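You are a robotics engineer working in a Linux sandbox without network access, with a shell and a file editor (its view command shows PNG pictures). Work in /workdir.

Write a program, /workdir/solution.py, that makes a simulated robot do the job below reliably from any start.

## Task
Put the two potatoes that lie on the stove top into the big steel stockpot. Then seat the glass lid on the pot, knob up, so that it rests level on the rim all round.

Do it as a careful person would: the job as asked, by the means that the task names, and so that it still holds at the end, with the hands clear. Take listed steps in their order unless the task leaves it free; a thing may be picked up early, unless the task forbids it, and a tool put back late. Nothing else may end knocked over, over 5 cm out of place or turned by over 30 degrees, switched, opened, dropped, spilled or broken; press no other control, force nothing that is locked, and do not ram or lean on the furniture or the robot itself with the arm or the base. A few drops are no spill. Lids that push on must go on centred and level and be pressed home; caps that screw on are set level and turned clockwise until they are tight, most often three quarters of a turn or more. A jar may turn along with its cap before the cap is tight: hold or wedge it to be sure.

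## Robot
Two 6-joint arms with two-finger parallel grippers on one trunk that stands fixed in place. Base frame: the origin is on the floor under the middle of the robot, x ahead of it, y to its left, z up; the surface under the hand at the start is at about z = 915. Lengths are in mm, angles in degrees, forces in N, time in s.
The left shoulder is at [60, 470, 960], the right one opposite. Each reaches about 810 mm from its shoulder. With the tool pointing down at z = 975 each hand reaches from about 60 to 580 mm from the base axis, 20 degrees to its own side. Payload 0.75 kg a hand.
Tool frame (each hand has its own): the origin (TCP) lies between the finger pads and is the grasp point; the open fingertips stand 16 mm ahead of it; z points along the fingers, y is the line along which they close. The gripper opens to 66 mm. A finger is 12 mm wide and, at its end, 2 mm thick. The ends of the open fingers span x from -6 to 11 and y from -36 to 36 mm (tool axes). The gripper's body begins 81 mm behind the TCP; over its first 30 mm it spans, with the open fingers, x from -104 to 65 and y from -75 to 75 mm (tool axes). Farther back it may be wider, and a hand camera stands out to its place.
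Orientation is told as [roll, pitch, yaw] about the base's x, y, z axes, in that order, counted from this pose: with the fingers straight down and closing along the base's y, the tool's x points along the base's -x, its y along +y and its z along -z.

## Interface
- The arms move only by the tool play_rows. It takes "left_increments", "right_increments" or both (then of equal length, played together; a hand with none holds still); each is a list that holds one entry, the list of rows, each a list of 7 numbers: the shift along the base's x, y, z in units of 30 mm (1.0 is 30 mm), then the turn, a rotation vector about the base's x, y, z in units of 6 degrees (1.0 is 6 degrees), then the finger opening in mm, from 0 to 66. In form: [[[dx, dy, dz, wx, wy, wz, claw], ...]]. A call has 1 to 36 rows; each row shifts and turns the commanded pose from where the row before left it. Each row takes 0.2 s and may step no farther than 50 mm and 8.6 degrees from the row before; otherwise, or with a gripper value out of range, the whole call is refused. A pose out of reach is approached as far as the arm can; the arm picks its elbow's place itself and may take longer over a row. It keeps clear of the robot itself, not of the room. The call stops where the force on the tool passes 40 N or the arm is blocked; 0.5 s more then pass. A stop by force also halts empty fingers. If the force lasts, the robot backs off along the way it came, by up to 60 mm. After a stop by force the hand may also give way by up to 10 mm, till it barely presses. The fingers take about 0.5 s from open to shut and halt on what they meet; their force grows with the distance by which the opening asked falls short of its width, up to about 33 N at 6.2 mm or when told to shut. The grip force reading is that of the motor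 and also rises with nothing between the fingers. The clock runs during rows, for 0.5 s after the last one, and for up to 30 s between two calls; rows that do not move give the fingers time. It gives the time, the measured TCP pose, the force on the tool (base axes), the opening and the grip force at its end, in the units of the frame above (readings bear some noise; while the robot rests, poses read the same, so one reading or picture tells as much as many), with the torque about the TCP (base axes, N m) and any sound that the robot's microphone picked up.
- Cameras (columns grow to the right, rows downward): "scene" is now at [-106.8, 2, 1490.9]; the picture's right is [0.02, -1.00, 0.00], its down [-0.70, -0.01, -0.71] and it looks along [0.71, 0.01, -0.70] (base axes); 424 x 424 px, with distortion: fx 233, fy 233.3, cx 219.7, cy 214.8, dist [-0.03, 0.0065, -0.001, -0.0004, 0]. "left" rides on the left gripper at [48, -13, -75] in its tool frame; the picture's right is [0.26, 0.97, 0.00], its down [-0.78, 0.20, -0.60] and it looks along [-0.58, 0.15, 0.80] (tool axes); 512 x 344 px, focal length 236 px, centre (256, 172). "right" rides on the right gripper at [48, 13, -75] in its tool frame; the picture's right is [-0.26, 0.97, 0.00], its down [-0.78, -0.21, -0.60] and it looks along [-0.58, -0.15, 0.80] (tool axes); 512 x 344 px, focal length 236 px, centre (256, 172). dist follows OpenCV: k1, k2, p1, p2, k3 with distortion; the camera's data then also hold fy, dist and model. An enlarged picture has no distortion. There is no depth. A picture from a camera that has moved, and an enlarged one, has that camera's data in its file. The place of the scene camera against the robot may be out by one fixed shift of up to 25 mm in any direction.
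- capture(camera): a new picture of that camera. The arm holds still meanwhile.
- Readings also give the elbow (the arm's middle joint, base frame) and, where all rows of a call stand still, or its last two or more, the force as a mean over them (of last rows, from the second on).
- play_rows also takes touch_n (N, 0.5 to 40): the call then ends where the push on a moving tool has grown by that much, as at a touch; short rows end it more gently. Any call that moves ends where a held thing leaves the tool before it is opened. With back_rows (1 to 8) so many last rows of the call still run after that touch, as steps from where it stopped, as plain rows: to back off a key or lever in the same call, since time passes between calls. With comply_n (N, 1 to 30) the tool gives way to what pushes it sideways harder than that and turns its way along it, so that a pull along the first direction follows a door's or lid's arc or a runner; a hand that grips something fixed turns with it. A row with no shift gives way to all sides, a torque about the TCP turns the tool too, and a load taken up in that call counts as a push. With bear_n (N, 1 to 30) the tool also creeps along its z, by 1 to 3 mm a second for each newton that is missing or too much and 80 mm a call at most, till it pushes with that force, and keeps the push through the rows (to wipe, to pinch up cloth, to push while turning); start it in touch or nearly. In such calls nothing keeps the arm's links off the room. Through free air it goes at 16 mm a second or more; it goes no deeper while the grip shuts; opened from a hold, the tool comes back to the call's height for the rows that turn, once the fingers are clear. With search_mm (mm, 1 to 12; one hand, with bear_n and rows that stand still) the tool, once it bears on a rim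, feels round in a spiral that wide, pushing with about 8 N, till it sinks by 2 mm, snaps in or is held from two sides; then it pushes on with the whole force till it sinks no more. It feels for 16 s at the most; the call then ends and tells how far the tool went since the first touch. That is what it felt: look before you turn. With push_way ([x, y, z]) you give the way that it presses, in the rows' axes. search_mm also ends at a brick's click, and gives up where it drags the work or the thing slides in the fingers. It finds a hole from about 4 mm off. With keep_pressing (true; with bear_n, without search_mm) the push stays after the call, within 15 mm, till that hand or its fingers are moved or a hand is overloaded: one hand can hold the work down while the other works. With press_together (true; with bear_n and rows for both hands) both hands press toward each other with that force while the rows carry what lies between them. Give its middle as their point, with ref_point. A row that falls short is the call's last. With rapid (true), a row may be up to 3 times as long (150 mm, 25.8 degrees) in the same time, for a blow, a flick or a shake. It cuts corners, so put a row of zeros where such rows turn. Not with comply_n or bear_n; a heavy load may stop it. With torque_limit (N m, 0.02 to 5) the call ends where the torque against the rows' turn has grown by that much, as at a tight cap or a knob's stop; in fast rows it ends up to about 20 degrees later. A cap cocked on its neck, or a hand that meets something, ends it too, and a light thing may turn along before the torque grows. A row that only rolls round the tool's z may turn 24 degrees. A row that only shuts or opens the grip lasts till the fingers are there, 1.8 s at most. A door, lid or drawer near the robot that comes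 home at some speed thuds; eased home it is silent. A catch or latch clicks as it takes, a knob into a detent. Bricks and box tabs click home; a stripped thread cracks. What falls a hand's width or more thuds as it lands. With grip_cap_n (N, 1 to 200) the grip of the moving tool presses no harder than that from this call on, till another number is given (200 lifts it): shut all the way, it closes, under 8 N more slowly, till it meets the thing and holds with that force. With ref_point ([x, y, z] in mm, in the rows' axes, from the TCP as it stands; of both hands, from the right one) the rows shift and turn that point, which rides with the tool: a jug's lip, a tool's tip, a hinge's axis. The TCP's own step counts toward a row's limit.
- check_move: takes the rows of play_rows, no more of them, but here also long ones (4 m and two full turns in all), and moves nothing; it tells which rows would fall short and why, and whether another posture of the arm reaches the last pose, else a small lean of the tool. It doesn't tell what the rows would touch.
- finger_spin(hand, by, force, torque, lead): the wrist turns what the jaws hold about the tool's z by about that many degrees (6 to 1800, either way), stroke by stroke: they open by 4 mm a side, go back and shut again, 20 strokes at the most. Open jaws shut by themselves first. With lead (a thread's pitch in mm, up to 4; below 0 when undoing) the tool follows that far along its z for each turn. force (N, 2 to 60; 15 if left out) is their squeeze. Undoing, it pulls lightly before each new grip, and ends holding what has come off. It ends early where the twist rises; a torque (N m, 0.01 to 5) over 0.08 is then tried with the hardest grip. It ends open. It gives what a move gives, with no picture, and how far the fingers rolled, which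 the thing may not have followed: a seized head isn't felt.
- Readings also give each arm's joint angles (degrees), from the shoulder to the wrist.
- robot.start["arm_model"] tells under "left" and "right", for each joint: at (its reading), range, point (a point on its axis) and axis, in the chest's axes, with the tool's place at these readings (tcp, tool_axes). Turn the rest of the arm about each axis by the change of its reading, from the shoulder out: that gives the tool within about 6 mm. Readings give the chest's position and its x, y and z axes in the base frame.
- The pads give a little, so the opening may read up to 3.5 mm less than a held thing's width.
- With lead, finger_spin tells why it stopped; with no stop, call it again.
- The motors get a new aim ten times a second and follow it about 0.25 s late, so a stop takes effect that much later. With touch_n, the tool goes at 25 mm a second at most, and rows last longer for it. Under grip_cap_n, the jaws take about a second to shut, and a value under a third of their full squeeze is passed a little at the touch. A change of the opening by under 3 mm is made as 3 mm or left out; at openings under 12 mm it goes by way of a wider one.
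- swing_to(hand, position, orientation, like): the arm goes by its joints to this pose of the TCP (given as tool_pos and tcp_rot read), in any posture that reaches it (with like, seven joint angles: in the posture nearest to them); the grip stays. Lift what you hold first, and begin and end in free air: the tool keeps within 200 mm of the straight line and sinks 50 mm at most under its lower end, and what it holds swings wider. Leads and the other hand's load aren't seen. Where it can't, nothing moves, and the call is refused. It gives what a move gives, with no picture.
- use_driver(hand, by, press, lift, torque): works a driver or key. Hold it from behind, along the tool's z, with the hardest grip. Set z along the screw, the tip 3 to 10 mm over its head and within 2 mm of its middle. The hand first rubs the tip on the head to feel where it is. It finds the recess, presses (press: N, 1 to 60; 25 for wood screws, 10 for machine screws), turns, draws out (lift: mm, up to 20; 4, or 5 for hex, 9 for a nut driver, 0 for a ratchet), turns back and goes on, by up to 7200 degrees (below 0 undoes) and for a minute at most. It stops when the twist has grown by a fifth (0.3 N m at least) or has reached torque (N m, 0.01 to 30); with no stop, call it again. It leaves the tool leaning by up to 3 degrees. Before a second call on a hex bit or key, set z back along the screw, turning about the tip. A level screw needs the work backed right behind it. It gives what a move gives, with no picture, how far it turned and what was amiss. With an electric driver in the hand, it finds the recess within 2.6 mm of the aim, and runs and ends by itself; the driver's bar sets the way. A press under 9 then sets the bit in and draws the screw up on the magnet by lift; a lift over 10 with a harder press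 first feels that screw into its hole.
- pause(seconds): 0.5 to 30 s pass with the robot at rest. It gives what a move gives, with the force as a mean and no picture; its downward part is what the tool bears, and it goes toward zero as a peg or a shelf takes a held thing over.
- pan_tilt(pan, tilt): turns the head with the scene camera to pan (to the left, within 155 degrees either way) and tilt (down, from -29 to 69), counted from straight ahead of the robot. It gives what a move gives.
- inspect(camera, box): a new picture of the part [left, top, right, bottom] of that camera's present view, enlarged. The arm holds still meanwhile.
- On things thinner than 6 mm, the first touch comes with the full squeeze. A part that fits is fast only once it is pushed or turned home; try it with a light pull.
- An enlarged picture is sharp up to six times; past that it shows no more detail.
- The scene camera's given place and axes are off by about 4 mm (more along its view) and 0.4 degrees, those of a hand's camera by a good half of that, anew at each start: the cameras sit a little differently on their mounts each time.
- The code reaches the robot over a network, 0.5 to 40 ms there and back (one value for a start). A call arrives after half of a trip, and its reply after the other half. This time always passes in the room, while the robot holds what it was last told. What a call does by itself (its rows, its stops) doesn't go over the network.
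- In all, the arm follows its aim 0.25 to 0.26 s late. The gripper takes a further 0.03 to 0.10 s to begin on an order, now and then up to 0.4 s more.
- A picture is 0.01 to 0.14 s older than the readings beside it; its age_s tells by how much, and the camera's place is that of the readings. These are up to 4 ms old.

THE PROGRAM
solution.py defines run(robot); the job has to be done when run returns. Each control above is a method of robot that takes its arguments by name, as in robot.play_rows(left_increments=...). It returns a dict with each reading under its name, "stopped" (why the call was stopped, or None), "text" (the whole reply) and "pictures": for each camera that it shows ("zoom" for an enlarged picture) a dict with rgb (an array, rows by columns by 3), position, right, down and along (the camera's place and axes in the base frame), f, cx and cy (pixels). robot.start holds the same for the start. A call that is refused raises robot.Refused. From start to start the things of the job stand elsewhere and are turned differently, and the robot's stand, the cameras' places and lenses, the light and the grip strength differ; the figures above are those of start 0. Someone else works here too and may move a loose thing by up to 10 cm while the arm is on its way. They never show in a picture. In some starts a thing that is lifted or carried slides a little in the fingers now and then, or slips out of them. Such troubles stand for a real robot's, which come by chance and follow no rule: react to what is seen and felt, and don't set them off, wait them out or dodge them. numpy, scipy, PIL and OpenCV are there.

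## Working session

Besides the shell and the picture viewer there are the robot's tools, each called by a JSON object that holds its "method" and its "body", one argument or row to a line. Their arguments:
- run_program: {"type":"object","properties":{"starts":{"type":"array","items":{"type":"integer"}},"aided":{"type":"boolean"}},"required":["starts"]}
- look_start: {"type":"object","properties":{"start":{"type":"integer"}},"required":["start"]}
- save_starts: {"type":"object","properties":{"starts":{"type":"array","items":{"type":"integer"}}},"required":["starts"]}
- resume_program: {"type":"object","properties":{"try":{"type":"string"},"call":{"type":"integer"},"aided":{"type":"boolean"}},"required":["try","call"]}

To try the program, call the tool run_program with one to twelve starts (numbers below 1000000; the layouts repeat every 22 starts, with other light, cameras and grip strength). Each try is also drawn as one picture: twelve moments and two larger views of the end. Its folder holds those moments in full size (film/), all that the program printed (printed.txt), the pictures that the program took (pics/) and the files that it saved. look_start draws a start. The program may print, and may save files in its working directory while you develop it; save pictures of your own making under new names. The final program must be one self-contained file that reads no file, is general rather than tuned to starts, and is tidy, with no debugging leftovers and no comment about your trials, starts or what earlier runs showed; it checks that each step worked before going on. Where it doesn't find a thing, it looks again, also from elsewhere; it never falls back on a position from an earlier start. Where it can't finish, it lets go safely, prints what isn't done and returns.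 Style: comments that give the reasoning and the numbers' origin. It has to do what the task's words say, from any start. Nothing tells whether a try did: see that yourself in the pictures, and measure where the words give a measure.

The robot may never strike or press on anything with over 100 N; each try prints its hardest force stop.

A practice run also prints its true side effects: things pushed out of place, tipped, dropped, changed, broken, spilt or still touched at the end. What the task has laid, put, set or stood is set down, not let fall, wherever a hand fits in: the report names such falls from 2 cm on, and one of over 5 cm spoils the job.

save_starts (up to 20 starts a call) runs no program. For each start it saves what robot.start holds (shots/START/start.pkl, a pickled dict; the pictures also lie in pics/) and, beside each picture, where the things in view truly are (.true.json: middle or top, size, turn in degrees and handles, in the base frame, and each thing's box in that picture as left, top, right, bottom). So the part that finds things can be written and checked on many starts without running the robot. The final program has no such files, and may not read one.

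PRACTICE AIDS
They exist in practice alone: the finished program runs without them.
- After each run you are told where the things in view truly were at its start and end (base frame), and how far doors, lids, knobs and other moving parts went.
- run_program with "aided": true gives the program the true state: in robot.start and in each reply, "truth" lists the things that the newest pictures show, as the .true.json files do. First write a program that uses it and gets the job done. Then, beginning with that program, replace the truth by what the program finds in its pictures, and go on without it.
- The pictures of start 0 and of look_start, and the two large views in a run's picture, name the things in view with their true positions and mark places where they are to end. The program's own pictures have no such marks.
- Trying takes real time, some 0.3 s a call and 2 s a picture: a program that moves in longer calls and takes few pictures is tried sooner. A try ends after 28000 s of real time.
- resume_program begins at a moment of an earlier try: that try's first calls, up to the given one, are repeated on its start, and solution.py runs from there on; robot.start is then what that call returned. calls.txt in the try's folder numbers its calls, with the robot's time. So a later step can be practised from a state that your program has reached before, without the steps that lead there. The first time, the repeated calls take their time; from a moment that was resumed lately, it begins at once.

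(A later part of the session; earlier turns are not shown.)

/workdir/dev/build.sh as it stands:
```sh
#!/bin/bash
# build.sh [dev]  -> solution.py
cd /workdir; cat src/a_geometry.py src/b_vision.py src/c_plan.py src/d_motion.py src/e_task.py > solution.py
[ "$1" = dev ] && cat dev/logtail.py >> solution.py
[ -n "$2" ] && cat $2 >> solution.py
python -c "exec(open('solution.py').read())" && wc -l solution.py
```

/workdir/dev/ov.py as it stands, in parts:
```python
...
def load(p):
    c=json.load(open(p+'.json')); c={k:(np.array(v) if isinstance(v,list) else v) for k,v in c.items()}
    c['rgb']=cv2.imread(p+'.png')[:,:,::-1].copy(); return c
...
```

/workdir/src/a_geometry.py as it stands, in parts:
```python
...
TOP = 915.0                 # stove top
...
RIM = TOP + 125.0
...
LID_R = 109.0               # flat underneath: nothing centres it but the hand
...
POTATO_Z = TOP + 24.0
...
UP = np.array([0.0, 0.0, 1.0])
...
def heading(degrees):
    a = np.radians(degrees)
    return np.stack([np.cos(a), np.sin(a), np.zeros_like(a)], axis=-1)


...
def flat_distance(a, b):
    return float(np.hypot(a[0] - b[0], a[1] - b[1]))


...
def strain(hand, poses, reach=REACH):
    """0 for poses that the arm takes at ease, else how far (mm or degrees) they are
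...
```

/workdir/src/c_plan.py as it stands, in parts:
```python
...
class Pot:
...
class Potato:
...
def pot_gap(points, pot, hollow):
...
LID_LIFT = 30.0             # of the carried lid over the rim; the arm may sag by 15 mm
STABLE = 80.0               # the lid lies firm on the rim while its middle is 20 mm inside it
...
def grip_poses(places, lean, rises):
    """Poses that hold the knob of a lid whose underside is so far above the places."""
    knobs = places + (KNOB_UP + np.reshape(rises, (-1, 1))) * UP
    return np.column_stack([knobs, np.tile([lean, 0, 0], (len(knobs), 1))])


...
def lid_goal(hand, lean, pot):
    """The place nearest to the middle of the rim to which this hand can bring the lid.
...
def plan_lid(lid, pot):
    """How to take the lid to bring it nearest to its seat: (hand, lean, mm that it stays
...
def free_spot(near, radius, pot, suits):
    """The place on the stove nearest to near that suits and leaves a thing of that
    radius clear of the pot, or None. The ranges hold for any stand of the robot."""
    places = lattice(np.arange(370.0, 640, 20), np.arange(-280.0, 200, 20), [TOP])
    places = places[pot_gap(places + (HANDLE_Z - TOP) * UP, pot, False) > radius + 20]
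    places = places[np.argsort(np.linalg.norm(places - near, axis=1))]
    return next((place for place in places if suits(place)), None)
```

```bash
cd /workdir && cat src/a_geometry.py src/b_vision.py
```

```text
"""Put two potatoes into the stockpot and seat the glass lid on it.

The head camera finds the things and later judges the lid against the pot, since
both then lie in one picture and the camera's own error cancels. The hand cameras
guide each grasp, since they see the thing against the fingers and the arm's
error cancels. Lengths are in mm, angles in degrees, places in the base frame.
"""
from dataclasses import dataclass
from itertools import product

import cv2
import numpy as np
from scipy import ndimage
from scipy.spatial.transform import Rotation

# ---------------------------------------------------------------- the things
TOP = 915.0                 # stove top
POT_R, POT_INNER_R = 105.0, 101.0
RIM = TOP + 125.0
POT_FLOOR = TOP + 4.0
HANDLE_R, HANDLE_Z, HANDLE_HALF = 145.0, TOP + 113.5, 42.0
LID_R = 109.0               # flat underneath: nothing centres it but the hand
KNOB_UP = 43.0              # middle of the knob's disc over the lid's underside
KNOB_R = 20.0
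POTATO = np.array([42.0, 28.3, 25.5])       # half length, width and height
POTATO_Z = TOP + 24.0

# ----------------------------------------------------------------- the robot
UP = np.array([0.0, 0.0, 1.0])
SHOULDER = {"left": np.array([60.0, 470.0, 960.0]), "right": np.array([60.0, -470.0, 960.0])}
UPPER_ARM, FOREARM, HAND = np.array([60.0, 0.0, 300.0]), 300.0, 200.0   # from the arm model
UPPER_LENGTH = np.linalg.norm(UPPER_ARM)
# The wrist stays 20 mm short of the straight arm's 606: beyond that, the joints'
# friction alone reads as nearly the 40 N at which the robot stops.
EASY_REACH, REACH, FULL_REACH = 550.0, 586.0, 597.0
TOOL_DOWN = np.diag([-1.0, 1.0, -1.0])
HAND_TO_TOOL = np.array([[0.0, 0.0, 1.0], [0.0, 1.0, 0.0], [-1.0, 0.0, 0.0]])
OPEN, SHUT = 66.0, 0.0


def unit(v):
    return v / np.linalg.norm(v, axis=-1, keepdims=True)


def heading(degrees):
    a = np.radians(degrees)
    return np.stack([np.cos(a), np.sin(a), np.zeros_like(a)], axis=-1)


def turn(rotvec):
    return Rotation.from_rotvec(rotvec, degrees=True).as_matrix()


def flat_distance(a, b):
    return float(np.hypot(a[0] - b[0], a[1] - b[1]))


# A pose is [x, y, z, out, side, roll]: the TCP, then the tool's lean from straight
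# down (outward and sideways) and its roll, all counted from the upright plane through
# shoulder and TCP. Blending such poses never winds the wrist the long way round.
def azimuth(hand, point):
    d = np.asarray(point)[..., :2] - SHOULDER[hand][:2]
    return np.degrees(np.arctan2(d[..., 1], d[..., 0]))


def tool_axes(hand, pose):
    """The tool's axes as columns, for one pose or many."""
    pose = np.asarray(pose, float)
    lean = np.stack([pose[..., 4], -pose[..., 3], 0 * pose[..., 3]], axis=-1)
    return (turn(azimuth(hand, pose)[..., None] * UP) @ turn(lean)
            @ turn(pose[..., 5:6] * UP) @ TOOL_DOWN)


def pose_of(hand, point, axes):
    own = turn(-azimuth(hand, point) * UP) @ axes @ TOOL_DOWN
    pivot = np.cross(UP, own[:, 2])
    sine = np.linalg.norm(pivot)
    lean = pivot * np.degrees(np.arctan2(sine, own[2, 2])) / max(sine, 1e-9)
    rest = turn(-lean) @ own
    return np.r_[point, -lean[1], lean[0], np.degrees(np.arctan2(rest[1, 0], rest[0, 0]))]


def shifted(hand, pose, shift):
    """The pose moved without turning the tool."""
    return pose_of(hand, pose[:3] + shift, tool_axes(hand, pose))


def wrist_of(hand, poses):
    return np.asarray(poses)[..., :3] - HAND * tool_axes(hand, poses)[..., 2]


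def span_of(hand, poses):
    return np.linalg.norm(wrist_of(hand, poses) - SHOULDER[hand], axis=-1)


def euler(order, *angles):
    return Rotation.from_euler(order, np.stack(angles, axis=-1), degrees=True).as_matrix()


def joints_of(hand, poses):
    """Waist, shoulder, elbow, forearm roll, wrist bend and tool spin for the poses,
    elbow up, with the signs of the right arm's readings."""
    wrist, span = wrist_of(hand, poses), span_of(hand, poses)
    rise = np.arcsin((wrist[..., 2] - SHOULDER[hand][2]) / span)

    def corner(side, opposite):
        return np.arccos(np.clip((side ** 2 + span ** 2 - opposite ** 2) / (2 * side * span), -1, 1))

    waist = azimuth(hand, wrist)
    shoulder = np.degrees(np.arctan2(UPPER_ARM[2], UPPER_ARM[0]) - rise - corner(UPPER_LENGTH, FOREARM))
    dip = np.degrees(corner(FOREARM, UPPER_LENGTH) - rise)
    rest = np.swapaxes(euler("ZY", waist, dip), -1, -2) @ tool_axes(hand, poses) @ HAND_TO_TOOL.T
    # Of the wrist's two solutions, the one with the forearm rolled by under 90 degrees.
    sign = np.where(rest[..., 2, 0] > 0, -1.0, 1.0)
    roll = np.arctan2(sign * rest[..., 1, 0], -sign * rest[..., 2, 0])
    bend = sign * np.arccos(np.clip(rest[..., 0, 0], -1, 1))
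    spin = np.arctan2(sign * rest[..., 0, 1], sign * rest[..., 0, 2])
    return np.stack([waist, shoulder, 90 + dip - shoulder, *np.degrees([roll, bend, spin])], axis=-1)


def tool_at(hand, joints):
    """The TCP and the tool's axes at these joint angles."""
    waist, shoulder, elbow, roll, bend, spin = np.moveaxis(joints, -1, 0)
    forearm = euler("ZY", waist, shoulder + elbow - 90)
    axes = forearm @ euler("XYX", roll, bend, spin) @ HAND_TO_TOOL
    point = SHOULDER[hand] + euler("ZY", waist, shoulder) @ UPPER_ARM + FOREARM * forearm[..., 0]
    return point + HAND * axes[..., 2], axes


def strain(hand, poses, reach=REACH):
    """0 for poses that the arm takes at ease, else how far (mm or degrees) they are
    beyond that. A nearly straight wrist is avoided, as the forearm would spin there."""
    joints = joints_of(hand, poses)
    bend, spin = joints[..., 4], joints[..., 5]
    return np.maximum.reduce([span_of(hand, poses) - reach, 7 - bend, bend - 120,
                              np.abs(spin) - 155, 0 * bend])


def hull_points(hand):
    """Points on the open gripper's outside in tool axes, taken from its outline in
    pictures and from the spans given for it."""
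    points = []

    def slab(xs, ys, zs):
        points.extend((x, y, z) for x in xs for y in ys for z in zs)

    for z, low, high, y in ((16, -6, 11, 36), (0, -11, 15, 42), (-20, -19, 21, 51),
                            (-33, -24, 25, 57), (-47, -29, 29, 62), (-62, -25, 25, 62)):
        slab((low, high), (-y, y), (z,))                            # fingers
    slab((-22, 22), (-75, -38, 0, 38, 75), (-79, -91, -102))        # rail
    side = 1 if hand == "right" else -1
    slab((55,), (4 * side, 29 * side), (-73, -97))                  # hand camera
    slab((65,), (4 * side, 29 * side), (-85,))
    for x, z in ((-103, -96), (-114, -120), (-65, -112), (-76, -141)):
        slab((x,), (-22, 22), (z,))                                 # bracket opposite
    for z, r in ((-120, 30), (-145, 42), (-175, 36), (-200, 36), (-230, 30)):
        points.extend(r * heading(np.arange(0.0, 360, 45)) + z * UP)    # wrist
    return np.array(points, float)


HULL = {hand: hull_points(hand) for hand in SHOULDER}


def placed(hand, poses, points):
    """Points given in tool axes, for each of the poses, in the base frame."""
    poses = np.asarray(poses, float)
    return poses[..., None, :3] + points @ np.swapaxes(tool_axes(hand, poses), -1, -2)


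# -------------------------------------------------------------------- vision
# Steel and glass mirror the black stove, so pot, lid and knob are told by their
# outlines: an outline is (points, tangents) round the thing's own origin.
def ramp(value, low, high):
    return np.clip((value - low) / (high - low), 0, 1)


def blurred(image, sigma):
    return cv2.GaussianBlur(image, (0, 0), sigma)


class View:
    """An undistorted picture with its camera. shift corrects the camera's place."""

    def __init__(self, picture, shift=0.0):
        self.rgb = picture["rgb"].astype(np.float32)
        self.eye = np.array(picture["position"]) + shift
        self.axes = np.column_stack([picture[name] for name in ("right", "down", "along")])
        self.f = picture["f"]
        self.middle = np.array([picture["cx"], picture["cy"]]) - 0.5
        self.edge_fields = {}

    def project(self, points):
        d = (points - self.eye) @ self.axes
        return self.middle + self.f * d[..., :2] / np.maximum(d[..., 2:], 1)

    def shows(self, points):
        pixels = self.project(points)
        return ((pixels >= 0) & (pixels < self.rgb.shape[1::-1])).all(axis=-1)

    def grain(self, point):
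        """Millimetres a pixel at that point."""
        return float((point - self.eye) @ self.axes[:, 2]) / self.f

    def on_level(self, pixels, z):
        rays = np.concatenate([(pixels - self.middle) / self.f, np.ones_like(pixels[..., :1])], -1) @ self.axes.T
        return self.eye + rays * (z - self.eye[2]) / np.minimum(rays[..., 2:], -1e-3)

    @staticmethod
    def sample(image, pixels):
        rows = pixels.astype(np.float32).reshape(-1, *pixels.shape[-2:])
        values = [cv2.remap(image, rows[first:first + 30000], None, cv2.INTER_LINEAR)
                  for first in range(0, len(rows), 30000)]
        return np.concatenate(values).reshape(pixels.shape[:-1] + image.shape[2:])

    def edges(self, blur):
        """The gradient's direction as a doubled angle, so that light-to-dark and
        dark-to-light agree, scaled so that faint and glaring edges count alike."""
        if not self.edge_fields:
            smooth = blurred(np.sqrt(self.rgb + 8), 0.7)
            gx, gy = cv2.Sobel(smooth, -1, 1, 0), cv2.Sobel(smooth, -1, 0, 1)
            xx, yy, xy = (gx * gx).sum(axis=2), (gy * gy).sum(axis=2), (gx * gy).sum(axis=2)
            energy = xx + yy
            scale = 0.5 * (energy + blurred(energy, 2.0)) + 2 * np.percentile(energy, 30) + 0.15
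            self.edge_fields[0] = np.dstack([xx - yy, 2 * xy]) / scale[..., None]
        if blur not in self.edge_fields:
            self.edge_fields[blur] = blurred(self.edge_fields[0], blur)
        return self.edge_fields[blur]

    def support(self, points, tangents, blur):
        """Per point, about 1 on an edge along its tangent, 0 on plain ground, below 0
        on an edge across it."""
        pixels = self.project(points)
        u, v = np.moveaxis(self.project(points + tangents) - pixels, -1, 0)
        field = self.sample(self.edges(blur), pixels)
        return (field[..., 0] * (v * v - u * u) - field[..., 1] * 2 * u * v) / (u * u + v * v + 1e-9)

    def tan(self):
        """1 where the picture has a potato's colour. With the greys balanced, its hue
        is 30 to 33 degrees (up to 55 in glare), that of the wooden counter 14 to 21."""
        rgb = blurred(self.rgb, 0.7)
        high, low = rgb.max(axis=2), rgb.min(axis=2)
        grey = rgb[(high < 250) & (low > 40) & (low > 0.72 * high)]
        cast = grey.mean(axis=0) / grey.mean() if len(grey) > 500 else 1
        hue, colour, light = np.moveaxis(cv2.cvtColor(rgb / cast / 255, cv2.COLOR_RGB2HSV), -1, 0)
        tan = ramp(hue, 22, 27) * ramp(hue, 68, 58) * ramp(colour, 0.22, 0.38)
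        # Mirror images in the stove and the pot have under half the potato's brightness.
        lit = light[(tan > 0.9) & (light > 0.2)]
        tan *= ramp(light / (np.percentile(lit, 80) if len(lit) > 20 else 1), 0.25, 0.5)
        return np.maximum(tan, ndimage.binary_fill_holes(tan > 0.5))    # highlights are white


def lattice(*axes):
    return np.stack(np.meshgrid(*axes, indexing="ij"), axis=-1).reshape(-1, len(axes))


def peaks(places, scores, apart, count):
    """Indices of the best-scoring places, no two closer than apart."""
    scores, found = scores.copy(), []
    while len(found) < count and np.isfinite(scores.max()):
        found.append(int(np.argmax(scores)))
        scores[np.linalg.norm(places - places[found[-1]], axis=-1) < apart] = -np.inf
    return found


def climb(score, start, steps, halvings):
    """Pattern search: go to the best neighbour; halve the steps when none is better.
    steps holds one row for each way in which the parameters may change."""
    moves = lattice(*[(0, -1, 1)] * len(steps)) @ np.array(steps, float)
    for _ in range(halvings):
        for _ in range(8):
            scores = score(start + moves)
            best = int(np.argmax(scores))
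            start = start + moves[best]
            if best == 0:
                break
        moves = moves / 2
    return start, float(scores[best])


def ring(radius, z, count=90):
    ways = heading(np.arange(count) * 360.0 / count)
    return radius * ways + z * UP, np.cross(UP, ways)


def joined(*outlines):
    return tuple(np.concatenate(parts) for parts in zip(*outlines))


def turned_solid(profile):
    return np.concatenate([ring(radius, z, 48)[0] for radius, z in profile])


def contour(solids, eye, spacing):
    """The joint outline, seen from eye, of convex solids given by points on them."""
    ahead = unit(-eye)
    across = unit(np.cross(ahead, UP + [1e-3, 0, 0]))
    basis = np.column_stack([across, np.cross(ahead, across)]) * np.linalg.norm(eye)

    def flat(points):
        return ((points - eye) @ basis / ((points - eye) @ ahead)[:, None]).astype(np.float32)

    loops = [solid[cv2.convexHull(flat(solid), returnPoints=False)[:, 0]] for solid in solids]
    outlines = []
    for loop in loops:
        closed = np.vstack([loop, loop[:1]])
        run = np.r_[0, np.cumsum(np.linalg.norm(np.diff(flat(closed), axis=0), axis=1))]
        marks = np.arange(0, run[-1], spacing)[:, None] + [0, -0.5, 0.5]
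        points, behind, before = np.stack([np.interp(marks.T, run, c, period=run[-1]) for c in closed.T], -1)
        free = np.ones(len(points), bool)
        for other in loops:
            if other is not loop:
                free &= [cv2.pointPolygonTest(flat(other), p.tolist(), False) < 0 for p in flat(points)]
        outlines.append((points[free], (before - behind)[free]))
    return joined(*outlines)


# Radii and heights at which the edges show in enlarged pictures.
KNOB = [turned_solid([(7.3, -10), (20.3, -4), (19.6, 4), (18.6, 6), (16.3, 7)]),
        turned_solid([(7.3, -26), (7.3, -10)])]
POT_RIM = joined(ring(104.6, -0.5, 60), ring(101.9, -0.5, 60))
POT_BODY = [turned_solid([(103.7, 0), (103.7, TOP - RIM)])]
LID_EDGE = ring(109.3, 4.8)


def knob_outline(eye, spacing=2.0):
    return contour(KNOB, eye, spacing)


def band_outline(eye):
    """The lid's steel band, round the middle of its underside. With all three edges that
    show of it, it isn't confused with the pot's rim just below."""
    points, tangents = ring(109.3, 0.0)
    facing = points @ unit(eye * [1, 1, 0]) > 40
    return joined(LID_EDGE, ring(105.2, 4.8, 60), (points[facing], tangents[facing]))


def lid_outline(eye):
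    points, tangents = knob_outline(eye - KNOB_UP * UP, 4.0)
    return joined(band_outline(eye), (points + KNOB_UP * UP, tangents))


def body_outline(eye, yaw):
    """What a lid leaves in sight of the pot, round the middle of its rim: the sides, the
    foot, and both edges of the handles' 8 mm tube."""
    r, half = 136.3, 34.5
    line = [(x, side * half, 1, 0) for x in np.linspace(108, r - 14, 4) for side in (-1, 1)]
    line += [(r, y, 0, 1) for y in np.arange(-21, 22, 6)]
    line = np.vstack([line, -np.array(line)])
    axes = turn(yaw * UP)[:, :2].T
    tube, ways = line[:, :2] @ axes + (HANDLE_Z - RIM) * UP, line[:, 2:] @ axes
    aside = 4 * unit(np.cross(ways, tube - eye))
    points, tangents = contour(POT_BODY, eye, 7.0)
    low = points[:, 2] < -25
    return joined((tube + aside, ways), (tube - aside, ways), (points[low], tangents[low]))


def snapped(view, outline, centre):
    """The outline as it truly shows in this light: each point moved across it onto the
    clearest edge within 6 mm, and left out where there is none."""
    points, tangents = outline
    offsets = np.arange(-6, 6.1, 0.5)[:, None]
    tries = points + offsets[..., None] * unit(np.cross(tangents, centre + points - view.eye))
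    support = view.support(centre + tries, tangents, 0.8) - 0.03 * np.abs(offsets)
    clear = support.max(axis=0) > 0.4
    return tries[support.argmax(axis=0), np.arange(len(points))][clear], tangents[clear]


def rating(view, outline, blur):
    """Mean support of the outline as a function of its poses [x, y, z, tilt about x, y]."""
    points, tangents = outline

    def score(poses):
        if poses.shape[1] == 3:
            return view.support(poses[:, None] + points, tangents, blur).mean(axis=1)
        tilts = np.swapaxes(turn(np.pad(poses[:, 3:], ((0, 0), (0, 1)))), 1, 2)
        return view.support(poses[:, None, :3] + points @ tilts, tangents @ tilts, blur).mean(axis=1)

    return score


def fit_level(view, outline, guess, within):
    """The place near guess, and at its height, where the outline fits best, and how well."""
    step = 3 * view.grain(guess)
    offsets = np.arange(-(within // step), within // step + 1) * step
    places = guess + lattice(offsets, offsets, [0.0])
    starts = places[peaks(places, rating(view, outline, 2.0)(places), 3 * step, 3)]
    return max((climb(rating(view, outline, 0.8), start, step / 2 * np.eye(3)[:2], 4) for start in starts),
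               key=lambda fit: fit[1])


def sight_steps(view, point, size):
    """Steps across and along the line of sight that each move the outline of a thing of
    that radius by about a pixel."""
    ray = unit(point - view.eye)
    across = unit(np.cross(ray, view.axes[:, 1]))
    return view.grain(point) * np.array([across, np.cross(ray, across), ray * np.linalg.norm(point - view.eye) / size])


def sighted_places(view, outline, size, guess, within, deep):
    """Rough fits of an outline within so many mm across the line of sight and so deep
    along it. The distance comes from the thing's size."""
    steps = 3 * sight_steps(view, guess, size)
    counts = np.ceil(np.array([within, within, deep]) / np.linalg.norm(steps, axis=1))
    places = guess + lattice(*[np.arange(-count, count + 1) for count in counts]) @ steps
    return places[peaks(places, rating(view, outline, 2.0)(places), 6, 4)]


def pot_outline(eye, yaw):
    return joined(POT_RIM, body_outline(eye, yaw))


def fit_pot(view, guess):
    """The pot, with its rim at whatever height its size tells, and how well the rim fits."""
    fits = [climb(rating(view, POT_RIM, 0.8), start, 1.5 * sight_steps(view, start, POT_R), 4)
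            for start in sighted_places(view, ring(103.3, -0.5, 45), POT_R, guess, 40, 40)]
    centre, score = max(fits, key=lambda fit: fit[1])
    yaws = np.arange(0.0, 180, 1.5)
    handles = [rating(view, body_outline(view.eye - centre, yaw), 1.2)(centre[None]) for yaw in yaws]
    yaw = yaws[np.argmax(handles)]
    centre, _ = climb(rating(view, pot_outline(view.eye - centre, yaw), 0.8), centre,
                      sight_steps(view, centre, POT_R), 3)
    return Pot(centre, yaw), score


def fit_lid(view, guess, within):
    """The middle of the underside of a lid that lies level at the height of guess, or
    None. The knob must show too: the burner rings and the rim are as large as the lid."""
    lid, _ = fit_level(view, lid_outline(view.eye - guess), guess, within)
    top = lid + KNOB_UP * UP
    _, knob = fit_level(view, knob_outline(view.eye - top), top, 3)
    _, edge = fit_level(view, LID_EDGE, lid, 3)
    return lid if edge > 0.5 and knob > 0.25 and edge + knob > 1.15 else None


def fit_knob(view, guess, within):
    """The middle of the knob's disc in a hand picture, and how well it fits. The tilt is
    left free, since the hand truly leans some degrees otherwise than it reads."""
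    fits = []
    for start in sighted_places(view, knob_outline(view.eye - guess, 3.0), KNOB_R, guess, within, 0.7 * within):
        pose = np.r_[start, 0, 0]
        for blur in (1.5, 0.8):
            steps = np.zeros((5, 5))
            steps[:3, :3], steps[3:, 3:] = sight_steps(view, pose[:3], KNOB_R), 2 * np.eye(2)
            fit = rating(view, knob_outline(turn([-pose[3], -pose[4], 0]) @ (view.eye - pose[:3])), blur)
            pose, score = climb(lambda p: fit(p) - 0.0005 * (p[:, 3:] ** 2).sum(axis=1), pose, blur * steps, 2)
        fits.append((pose[:3], score))
    return max(fits, key=lambda fit: fit[1])


def stove_places(z, step):
    """Places all over the stove, wherever the robot's stand may be against it."""
    return lattice(np.arange(250.0, 800, step), np.arange(-520.0, 480, step), [z])


def likely_places(view, outline, z, count):
    """Where on the stove, at that height, the outline fits best."""
    places = stove_places(z, 6.0)
    places = places[view.shows(places)]
    points, tangents = outline
    score = rating(view, (points[::2], tangents[::2]), 1.0)
    scores = np.concatenate([score(part) for part in np.array_split(places, 8)])
    fits = [climb(rating(view, outline, 0.8), start, 3 * np.eye(3)[:2], 2)
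            for start in places[peaks(places, scores, 30, 2 * count)]]
    return [place for place, _ in sorted(fits, key=lambda fit: -fit[1])[:count]]


def potato_rating(view, tan):
    """As a function of poses [x, y, z, yaw]: 1 where an ellipsoid's outline has potato
    colour all inside and none outside, 0 on plain ground of any colour."""
    sizes = np.array([0.35, 0.7, 0.85, 0.95, 1.05, 1.15, 1.3])
    weights = np.array([0.1, 0.12, 0.14, 0.14, -0.2, -0.18, -0.12])
    circle = heading(np.arange(0.0, 360, 15))
    signed = (2 * tan - 1).astype(np.float32)

    def score(poses):
        axes = turn(poses[:, 3:] * UP)
        eye = np.einsum("mij,mi->mj", axes, view.eye - poses[:, :3]) / POTATO     # as if a unit ball
        across = unit(np.cross(eye, UP + [1e-3, 0, 0]))
        frame = np.stack([across, unit(np.cross(eye, across))], axis=1)
        frame /= np.sqrt(np.maximum(1 - 1 / (eye * eye).sum(axis=1), 0.1))[:, None, None]
        rim = circle[:, :2] @ (frame * POTATO) @ np.swapaxes(axes, 1, 2)
        pixels = view.project(poses[:, None, None, :3] + sizes[:, None, None] * rim[:, None])
        return view.sample(signed, pixels).mean(axis=2) @ weights

    return score


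def potatoes_in(view, places, least, close=False):
    """The potatoes seen at or next to these places that score at least so much, best
    first. From close by, their size tells their height too."""
    tan = view.tan()
    score = potato_rating(view, blurred(tan, 0.8))
    places = places[view.sample(blurred(tan, 1.5), view.project(places)[None])[0] > 0.6]
    if not len(places):
        return []
    yaws = np.arange(0.0, 180, 45)
    scores = np.array([score(np.c_[places, np.full(len(places), yaw)]) for yaw in yaws])
    fits = []
    for i in peaks(places, scores.max(axis=0), 35, 6):
        steps = [[4, 0, 0, 0], [0, 4, 0, 0], [0, 0, 0, 12]]
        if close:
            steps.append([*(4 * unit(places[i] - view.eye)), 0])
        fits.append(climb(lambda poses: score(poses) - 0.0002 * (poses[:, 2] - places[i, 2]) ** 2,
                          np.r_[places[i], yaws[scores[:, i].argmax()]], steps, 4))
    found = []
    for pose, value in sorted(fits, key=lambda fit: -fit[1]):
        if value > least and all(flat_distance(pose, other.centre) > 42 for other in found):
            found.append(Potato(pose[:3], pose[3], value))
    return found


def disc(centre, radius, step):
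    offsets = np.arange(-radius, radius + 1, step)
    places = lattice(offsets, offsets, [0.0])
    return centre + places[np.linalg.norm(places, axis=1) <= radius]
```

```bash
cd /workdir && cat dev/sum.py; for s in 6 12; do echo == $s; grep -n -E "SCENARIO|plan_lid|relay|free_spot|> set_lid|> take_lid|TRUTH.*LID|put_back|stopped" runs/019_start$s/trace.txt | cut -c1-200 | tail -32; done
```

```text
import sys,re,os,numpy as np
for d in sys.argv[1:]:
    if not os.path.exists(d+'/trace.txt'): print(d,'no trace'); continue
    t=open(d+'/trace.txt').read(); L=t.split('\n')
    c=lambda s:t.count(s)
    ev=[f'{n}x{c(s)}' for n,s in(('drops','plan_drop ='),('steep','look_into_pot (, True'),('nolid','take_lid = False'),('SLIP','SLIPPED in take_potato'),('SLIP2','SLIPPED in lay_in'),('SLIPL','SLIPPED in set_lid'),('sound','[SOUND]'),('stop','[stopped]'),('potlost','follow_pot = False'),('handon','> relay_lid'),('putback','> put_back'),('letgo','> let_go')) if c(s)]
    T=[l for l in L if 'TRUTH' in l]; s=''
    if T:
        P=[l for l in T if l.count('P[')==2 and 'POT' in l][-1]
        v=[np.array(eval(x)) for x in re.findall(r'\[[^\]]*\]',P)]
        s='P rel %s %s'%(v[0]-np.r_[v[2][:2],0],v[1]-np.r_[v[2][:2],0])
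    print(d[5:],'takes',c('> take_potato'),c('> take_lid'),'sets',len([l for l in L[t[:t.find('> set_lid')].count('\n'):] if ' lower ' in l]),' '.join(ev),s,open(d+'/printed.txt').read().strip()[:200])
== 6
1:   3    0.0 SCENARIO ['relay', 45.0]
3:   6    2.1      TRUTH P[485, -268, 939] P[660, -302, 936] POT[569, -30, 978] LID[570, 266, 940]
31:  27   26.5       TRUTH P[583, 6, 1087] P[660, -302, 936] POT[569, -30, 978] LID[570, 266, 940]
34:  28   27.5  [stopped] stopped in row 3 (right hand):
41:  39   39.6  [stopped] stopped in row 1 (right hand):
43:  40   40.6  [stopped] stopped in row 3 (right hand):
45:  42   42.2  [stopped] stopped in row 1 (right hand):
51:  46   47.5       TRUTH P[576, 26, 944] P[660, -302, 936] POT[569, -30, 978] LID[570, 266, 940]
83:  69   76.0       TRUTH P[576, 26, 944] P[638, -43, 1087] POT[569, -30, 978] LID[570, 266, 940]
93:  80   88.8  [stopped] stopped in row 3 (right hand):
95:  82   90.6  [stopped] stopped in row 3 (right hand):
101:  88   98.7       TRUTH P[580, 27, 944] P[631, -32, 941] POT[573, -31, 978] LID[570, 266, 940]
118:  94  102.1 plan_lid = (left, 52.00, 44.00)
119:  94  102.1 > take_lid (, left, [579.1 267.5 915. ], 52.00)
131: 107  116.7 > set_lid (, left, 52.00, 915.00)
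135: 113  126.9  [stopped] stopped in row 1 (left hand): 
138: 116  128.6       TRUTH P[580, 27, 944] P[631, -32, 941] POT[573, -31, 978] LID[545, -5, 1088]t3
143: 122  133.8      TRUTH P[580, 27, 944] P[631, -32, 941] POT[573, -31, 978] LID[545, -6, 1065]
158: 130  143.8 plan_lid = (right, 60.00, 0.00)
159: 130  143.8 > take_lid (, right, [ 544.6  -13.8 1040. ], 60.00)
171: 142  156.6 > set_lid (, right, 60.00, 1040.00)
175: 147  160.1       TRUTH P[580, 27, 944] P[631, -32, 941] POT[573, -31, 978] LID[579, -34, 1099]t1
180: 157  168.2      TRUTH P[580, 27, 944] P[631, -32, 941] POT[573, -31, 978] LID[576, -29, 1065]
183: 159  169.1       TRUTH P[580, 27, 944] P[631, -32, 941] POT[573, -31, 978] LID[574, -29, 1075]t1
188: 167  175.3      TRUTH P[580, 27, 944] P[631, -32, 941] POT[573, -31, 978] LID[570, -29, 1065]
191: 169  176.3       TRUTH P[580, 27, 944] P[631, -32, 941] POT[573, -31, 978] LID[571, -30, 1075]t1
196: 174  180.0      TRUTH P[580, 27, 944] P[631, -32, 941] POT[573, -31, 978] LID[571, -31, 1065]
== 12
1:   3    0.0 SCENARIO ['relay', 35.0]
3:   6    2.1      TRUTH P[344, -206, 939] P[489, -255, 936] POT[530, -30, 978] LID[443, 263, 940]
31:  27   27.3       TRUTH P[562, -31, 1097] P[489, -255, 936] POT[530, -30, 978] LID[443, 263, 940]
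47:  41   43.5       TRUTH P[589, -15, 944] P[489, -255, 936] POT[530, -30, 978] LID[443, 263, 940]
79:  62   70.4       TRUTH P[589, -15, 944] P[562, 17, 1089] POT[530, -30, 978] LID[443, 263, 940]
95:  78   89.9       TRUTH P[591, -9, 944] P[545, 28, 940] POT[532, -23, 978] LID[443, 263, 940]
112:  84   93.1 plan_lid = (left, 48.00, 28.00)
113:  84   93.1 > take_lid (, left, [442.4 264.4 915. ], 48.00)
125:  94  105.6 > set_lid (, left, 48.00, 915.00)
131: 101  115.6       TRUTH P[591, -9, 944] P[545, 28, 940] POT[532, -23, 978] LID[518, -7, 1089]
136: 106  119.5      TRUTH P[591, -9, 944] P[545, 28, 940] POT[532, -23, 978] LID[513, -8, 1065]
142: 112  129.2      TRUTH P[591, -9, 944] P[545, 28, 940] POT[532, -23, 978] LID[513, -7, 1065]
152: 114  129.2 plan_lid = (right, 54.00, 0.00)
153: 114  129.2 > take_lid (, right, [ 513.9   -8.  1040. ], 54.00)
165: 129  143.9 > set_lid (, right, 54.00, 1040.00)
169: 134  147.4       TRUTH P[591, -9, 944] P[545, 28, 940] POT[532, -23, 978] LID[535, -23, 1093]t1
174: 140  152.3      TRUTH P[591, -9, 944] P[545, 28, 940] POT[532, -23, 978] LID[534, -20, 1065]
177: 142  153.3       TRUTH P[591, -9, 944] P[545, 28, 940] POT[532, -23, 978] LID[533, -23, 1072]t1
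182: 151  160.2      TRUTH P[591, -9, 944] P[545, 28, 940] POT[532, -23, 978] LID[533, -25, 1065]
```

```bash
cd /workdir && sed -i "s/^SCEN=.*/SCEN={569:['relay',25.], 530:['relay',15.], 593:['relay',25.]}/" dev/tail_fault.py && dev/build.sh dev dev/tail_fault.py
```

```text
1440 solution.py
```

{"method": "run_program", "body": {
  "starts": [6,12,1],
  "aided": true
}}

```text
start 6: the program ran to its end; ended at 140 s after 124 calls; force stops 8, the hardest at 40 N; side effects: none; picture: runs/020_start6/film.png
truly, at the start (base frame, mm): potato middle [660.0, -302.0, 936.0], turned 47.0 degrees; stockpot middle [569.0, -30.0, 978.0], turned 90.0 degrees; potato middle [485.0, -268.0, 939.0], turned 150.0 degrees; stockpot lid middle [570.0, 266.0, 940.0], turned 104.0 degrees; oven mitt middle [630.0, -465.0, 943.0]
truly, at the end (base frame, mm): potato middle [643.0, -29.0, 942.0], turned 86.0 degrees; stockpot middle [573.0, -29.0, 978.0], turned 90.0 degrees; potato middle [602.0, 34.0, 944.0], turned 176.0 degrees; stockpot lid middle [571.0, 266.0, 940.0], turned 103.0 degrees; oven mitt middle [630.0, -465.0, 943.0]
truly, parts that move: vent fan button slides from 0 (shut) to 3 (open) mm: -0 at the start, -0 to -0 on the way, -0 at the end; cooktop light button slides from 0 (shut) to 3 (open) mm: -0 at the start, -0 to -0 on the way, -0 at the end; microwave stop button slides from 0 (shut) to 3 (open) mm: -0 at the start, -0 to -0 on the way, -0 at the end; microwave start button slides from 0 (shut) to 3 (open) mm: -0 at the start, -0 to -0 on the way, -0 at the end; oven knob turns from 0 (shut) to 300 (open) degrees: 0 at the start, 0 to 0 on the way, 0 at the end; back left burner knob turns from 0 (shut) to 270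 (open) degrees: 0 at the start, 0 to 0 on the way, 0 at the end; back right burner knob turns from 0 (shut) to 270 (open) degrees: 0 at the start, 0 to 0 on the way, 0 at the end; oven door turns from 0 (shut) to 88 (open) degrees: -0 at the start, -0 to -0 on the way, -0 at the end
Not done: seat the lid (no hand reaches the pot with the lid).

start 12: the program ran to its end; ended at 126 s after 103 calls; force stops 0; side effects: none; picture: runs/020_start12/film.png
truly, at the start (base frame, mm): potato middle [489.0, -255.0, 936.0], turned -79.0 degrees; stockpot middle [530.0, -30.0, 978.0], turned 90.0 degrees; potato middle [344.0, -206.0, 939.0], turned -67.0 degrees; stockpot lid middle [443.0, 263.0, 940.0], turned 82.0 degrees; oven mitt middle [480.0, -465.0, 943.0]; vent fan button middle [537.0, -315.0, 1432.0], slid to -0.0 (shut 0.0, open 3.0); utensil unit top drawer middle [500.0, 579.0, 805.0], slid to 0.0 (shut 0.0, open 400.0); cooktop light button middle [537.0, -253.0, 1432.0], slid to -0.0 (shut 0.0, open 3.0); microwave stop button middle [537.0, -315.0, 1497.0], slid to -0.0 (shut 0.0, open 3.0)
truly, at the end (base frame, mm): stockpot middle [530.0, -30.0, 978.0], turned 90.0 degrees; potato middle [591.0, -22.0, 944.0], turned -121.0 degrees; stockpot lid middle [446.0, 261.0, 940.0], turned 82.0 degrees; oven mitt middle [480.0, -465.0, 943.0]; vent fan button middle [537.0, -315.0, 1432.0], slid to -0.0 (shut 0.0, open 3.0); cooktop light button middle [537.0, -253.0, 1432.0], slid to -0.0 (shut 0.0, open 3.0); microwave stop button middle [537.0, -315.0, 1497.0], slid to -0.0 (shut 0.0, open 3.0)
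truly, parts that move: vent fan button slides from 0 (shut) to 3 (open) mm: -0 at the start, -0 to -0 on the way, -0 at the end; utensil unit top drawer slides from 0 (shut) to 400 (open) mm: 0 at the start, 0 to 0 on the way, 0 at the end; cooktop light button slides from 0 (shut) to 3 (open) mm: -0 at the start, -0 to -0 on the way, -0 at the end; microwave stop button slides from 0 (shut) to 3 (open) mm: -0 at the start, -0 to -0 on the way, -0 at the end; microwave start button slides from 0 (shut) to 3 (open) mm: -0 at the start, -0 to -0 on the way, -0 at the end; oven door turns from 0 (shut) to 88 (open) degrees: -0 at the start, -0 to -0 on the way, -0 at the end; oven knob turns from 0 (shut) to 300 (open) degrees: 0 at the start, 0 to 0 on the way, 0 at the end; back right burner knob turns from 0 (shut) to 270 (open) degrees: 0 at the start, 0 to 0 on the way, 0 at the end
Not done: seat the lid (no hand reaches the pot with the lid).

start 1: the program ran to its end; ended at 193 s after 171 calls; force stops 5, the hardest at 40 N; side effects: none; picture: runs/020_start1/film.png
truly, at the start (base frame, mm): potato middle [590.0, -261.0, 936.0], turned -98.0 degrees; stockpot middle [593.0, -43.0, 978.0], turned -1.0 degrees; potato middle [377.0, -157.0, 939.0], turned -151.0 degrees; stockpot lid middle [458.0, 262.0, 940.0], turned 153.0 degrees; oven mitt middle [530.0, -465.0, 943.0]; vent fan button middle [587.0, -315.0, 1432.0], slid to -0.0 (shut 0.0, open 3.0); utensil unit top drawer middle [550.0, 579.0, 805.0], slid to 0.0 (shut 0.0, open 400.0)
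truly, at the end (base frame, mm): stockpot middle [593.0, -43.0, 978.0], turned -1.0 degrees; stockpot lid middle [592.0, -43.0, 1065.0], turned 111.0 degrees; oven mitt middle [530.0, -465.0, 943.0]; vent fan button middle [587.0, -315.0, 1432.0], slid to -0.0 (shut 0.0, open 3.0)
truly, parts that move: vent fan button slides from 0 (shut) to 3 (open) mm: -0 at the start, -0 to -0 on the way, -0 at the end; utensil unit top drawer slides from 0 (shut) to 400 (open) mm: 0 at the start, 0 to 0 on the way, 0 at the end; cooktop light button slides from 0 (shut) to 3 (open) mm: -0 at the start, -0 to -0 on the way, -0 at the end; oven door turns from 0 (shut) to 88 (open) degrees: -0 at the start, -0 to -0 on the way, -0 at the end; oven knob turns from 0 (shut) to 300 (open) degrees: 0 at the start, 0 to 0 on the way, 0 at the end; back right burner knob turns from 0 (shut) to 270 (open) degrees: 0 at the start, 0 to 0 on the way, 0 at the end; back left burner knob turns from 0 (shut) to 270 (open) degrees: 0 at the start, 0 to 0 on the way, 0 at the end; front right burner knob turns from 0 (shut) to 270 (open) degrees: 0 at the start, 0 to 0 on the way, 0 at the end
```

```bash
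cd /workdir && for s in 6 12 1; do echo == $s; grep -n -E "SCENARIO|plan_lid|relay|free_spot|> set_lid|> take_lid|TRUTH.*LID|put_back|stopped" runs/020_start$s/trace.txt | cut -c1-160 | awk '/take_lid/{f=1} f' | uniq -f3 | (head -14; echo ...; tail -14); done
```

```text
== 6
122: 100  105.3 > take_lid (, left, [579.9 267.6 915. ], 52.00)
134: 112  119.2 > set_lid (, left, 52.00, 915.00)
137: 115  121.8  > relay_lid (, left, 52.00, 37.70)
138: 115  121.8   free_spot = None
141: 116  122.5  > put_back (, left)
...
== 12
113:  81   92.3 > take_lid (, left, [441.6 264.3 915. ], 48.00)
125:  92  105.7 > set_lid (, left, 48.00, 915.00)
128:  95  108.4  > relay_lid (, left, 48.00, 41.20)
129:  95  108.4   free_spot = None
132:  96  109.2  > put_back (, left)
...
== 1
118:  92  101.1 > take_lid (, left, [459.9 261.6 915. ], 48.00)
130: 104  115.4 > set_lid (, left, 48.00, 915.00)
133: 107  118.0  > relay_lid (, left, 48.00, 40.40)
134: 107  118.0   plan_lid = (left, 48.00, 78.00)
136: 107  118.0   plan_lid = (left, 50.00, 70.00)
137: 107  118.0   plan_lid = (left, 48.00, 78.00)
138: 107  118.0   plan_lid = (left, 50.00, 70.00)
139: 107  118.0   plan_lid = (left, 48.00, 78.00)
140: 107  118.0   plan_lid = (left, 50.00, 70.00)
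141: 107  118.0   plan_lid = (left, 48.00, 78.00)
149: 107  118.0   plan_lid = (right, 60.00, 0.00)
150: 107  118.0   free_spot = [390. 140. 915.]
151: 107  118.0   > put_back (, left)
161: 118  137.1      TRUTH P[659, -28, 944] P[610, 23, 941] POT[593, -43, 978] LID[387, 132, 940]
...
```

```bash
cd /workdir && cat dev/tlid.py; echo ------; cat dev/tplan.py; echo -----; ls shots | head -50 | tr '\n' ' '; ls shots/0 shots/0/pics
```

```text
import json,glob,pickle
for n in('a_geometry','b_vision','c_plan'): exec(open('src/%s.py'%n).read())
np.set_printoptions(precision=0,suppress=True)
for s in range(22):
    T={}
    for f in glob.glob('shots/%d/pics/*.true.json'%s):
        j=json.load(open(f)); j=j if isinstance(j,list) else j.get('things',j)
        for t in j: T[t['name']]=t
    g=lambda t:[v for k,v in t.items() if 'turn' in k or 'yaw' in k][0]
    pot=Pot(np.r_[T['stockpot']['centre'][:2],RIM],g(T['stockpot'])); lid0=np.r_[T['stockpot lid']['centre'][:2],TOP]
    out=[]
    for a in [None]+list(range(0,360,45)):
        lid=lid0+(0 if a is None else 100*heading(a))
        if flat_distance(lid,pot.centre)<216: out.append('  x'); continue
        plans={h:plan_lid(h,lid,pot) for h in SHOULDER}; h=min((h for h in plans if plans[h]),key=plans.get,default=None)
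        out.append('  -' if h is None else '%3.0f'%flat_distance(lid_goal(h,plans[h][1],pot),pot.centre))
    print('%2d'%s,pot.centre[:2],lid0[:2],' '.join(out))
------
import json,time,sys
exec(open('src/a_geometry.py').read()); exec(open('src/c_plan.py').read())
np.set_printoptions(precision=0,suppress=True,linewidth=200)
h='right'
def gaps(a,b,pot,hollow):
    P=a+np.linspace(0,1,20)[:,None]*(b-a); return pot_gap(arm_points(h,P),pot,hollow).min(), span_of(h,P).max()
for i in range(22):
    T=json.load(open(f'shots/{i}/pics/000_scene.true.json'))['things']
    p=[t for t in T if t['name']=='stockpot'][0]; pot=Pot(np.array([*p['centre'][:2],RIM]),p['yaw'])
    ps=[Potato(np.array([*t['centre'][:2],POTATO_Z]),t['yaw']) for t in T if t['name']=='potato']
    ins=[]; t0=time.time()
    for k,q in enumerate(ps):
        pl=plan_pick(h,q,pot,ps[k+1:])
        if pl is None: print(i,'NO PICK'); continue
        o,g=pl; A=tool_axes(h,g); load=(q.centre+q.skin()-g[:3])@A
        d=plan_drop(h,load,pot,ins,k==0)
        if d is None: print(i,'NO DROP'); continue
        hi,lo=d; sk=placed(h,lo,load); c=sk.mean(0); ax=tool_axes(h,lo)@A.T@heading(q.yaw)
        sep=flat_distance(c,ins[0].centre) if ins else 0; pg=potato_gap(sk,ins[0]).min() if ins else 0
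        ins.append(Potato(np.array([c[0],c[1],POT_FLOOR+25]),np.degrees(np.arctan2(ax[1],ax[0]))))
        print(i,lo-np.r_[pot.centre[:2],0,0,0,0],hi-lo,'gap %.0f span %.0f'%gaps(hi,lo,pot,True),'fall %.0f sep %.0f pg %.0f'%(c[2]-POT_FLOOR-25.5,sep,pg),'%.1fs'%(time.time()-t0))
-----
0 1 10 11 12 13 14 15 16 17 18 19 2 20 21 22 23 24 25 26 27 28 29 3 30 31 32 33 34 35 36 37 38 39 4 5 6 7 8 9 shots/0:
pics
start.pkl

shots/0/pics:
000_left.json
000_left.png
000_left.true.json
000_right.json
000_right.png
000_right.true.json
000_scene.json
000_scene.png
000_scene.true.json
```

```bash
cd /workdir && cat > dev/tcover.py <<'E'
import json,glob,sys
from multiprocessing import Pool
for n in('a_geometry','b_vision','c_plan'): exec(open('src/%s.py'%n).read())
np.set_printoptions(precision=0,suppress=True,linewidth=200)
def layout(s):
    T=json.load(open(f'shots/{s}/pics/000_scene.true.json'))['things']
    p=[t for t in T if t['name']=='stockpot'][0]; pot=Pot(np.array([*p['centre'][:2],RIM]),p['yaw'])
    l=[t for t in T if t['name']=='stockpot lid'][0]
    ps=[Potato(np.array([*t['centre'][:2],POTATO_Z]),t['yaw']) for t in T if t['name']=='potato']
    return pot,np.r_[l['centre'][:2],TOP],ps
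def lidcase(lid,pot):
    if pot_gap(lid+(RIM-20-TOP)*UP,Pot(pot.centre,pot.yaw),False)<0 or flat_distance(lid,pot.centre)<216: return '   x'
    p=plan_lid(lid,pot)
    if p is None: return '   -'
    if p[2]<=STABLE:
        if p[2]>0:
            q=plan_lid(lid_goal(p[0],p[1],pot),pot)
            if q is None or q[2]>2: return ' !%2.0f'%(99 if q is None else q[2])
        return '%4.0f'%p[2]
    def suits(place):
        if strain(p[0], grip_poses(place, p[1], (0, RIM + LID_LIFT - TOP))).max() > 0: return False
        plan = plan_lid(place, pot); return plan is not None and plan[2] <= STABLE - 4
    return '   R' if free_spot(lid,LID_R,pot,suits) is not None else '  R-'
def one(s):
    pot,lid0,ps=layout(s)
    a=' '.join(lidcase(lid0+(0 if a is None else 100*heading(a)),pot) for a in [None]+list(range(0,360,45)))
    b=' '.join(lidcase(lid0,Pot(pot.centre+100*heading(a),pot.yaw)) for a in range(0,360,45))
    return '%2d %s %4.0f %s %s | %s'%(s,pot.centre[:2],pot.yaw,lid0[:2],a,b)
if __name__=='__main__':
    with Pool(8) as P: print('\n'.join(P.map(one,range(22))))
E
nproc; time python dev/tcover.py
```

```text
2
 0 [441. -47.]    4 [482. 217.]    0    0    0    0    6    6    x    x    0 |   62    x    x    0    0   20   72   78
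 1 [593. -43.]   -1 [458. 262.]   76   72   76    R   76    R   76   72   72 |    R    R   12    0   26    R    R    R
 2 [461. -81.]  173 [518. 221.]   30   14   22   36   44   36   36    x    8 |   74   20    x    0    0   52    R    R
 3 [594. -50.]  176 [524. 208.]   74   72   72    R    R    R   74    x    x |    R    R    x    x   24   80    R    R
 4 [ 371. -130.]   90 [422. 167.]   30   16   30   38   38   38   30    x   16 |   72    8    x    0    0   68    R    R
 5 [ 491. -122.]    1 [400. 210.]   76   72   72   76   72   72    0    0   72 |    R   72   16    0   42    R    R    R
 6 [569. -30.]   90 [570. 266.]   54   40   46   62   68   68   62    x   40 |    R  !16    x    0    0   60    R    R
 7 [501. -54.]  171 [517. 267.]   40   18   32   40   48   48   40   26   18 |    R   20    0    0    0   56    R    R
 8 [539. -76.]   -8 [509. 197.]   72   60   66   72   72   72   72    x    x |    R  !40    x    x   12   72    R    R
 9 [465. -73.] -179 [412. 224.]   40   24   32   40   32   32    0    x   24 |    R   34    x    0    0   62    R    R
10 [536. -45.] -173 [627. 261.]   34   14   20   42   48   48   42   28   14 |   R-   20    0    0    0   46   R-   R-
11 [500. -37.]   90 [480. 203.]   26    4   18   26   34   34    x    x    x |   78    x    x    x    0   40    R    R
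12 [530. -30.]   90 [443. 263.]   42   34   42   50   42   42   50    x   34 |    R   28    x    0    0   52    R    R
13 [543. -80.]   90 [591. 220.]   64   52   58   72   72   72   72    x   52 |    R  !44    x    0    4   72   R-    R
14 [540. -87.]  171 [595. 202.]   68   48   62   72   72   72   72    x   48 |    R  !48    x    0    8   72    R    R
15 [447. -29.]  159 [525. 279.]    0    0    0    0    0    0    0    0    0 |   44    0    0    0    0    0   60   72
16 [541. -30.]   90 [521. 210.]   42   20   34   48   48   48    x    x    x |    R    x    x    x    0   50    R    R
17 [391. -10.]  176 [454. 243.]    0    0    0    0    0    0    x    x    0 |    0    x    x    0    0    0   22   36
18 [438. -46.]    7 [479. 223.]    0    0    0    0    2    2    x    x    0 |   58    x    x    0    0   18   72   76
19 [450. -63.]   90 [430. 177.]   16    0   16   24   24    0    x    x    x |   72    x    x    x    0   38   80    R
20 [367. -80.]   90 [393. 219.]    0    0    0    0    0    0    0    x    0 |   48    0    x    0    0   28   72   72
21 [416. -30.]   90 [397. 242.]    0    0    0    0    0    0    0    x    x |   40    0    x    x    0    0   60   72
real	0m29.038s
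user	0m53.424s
sys	0m0.279s
```

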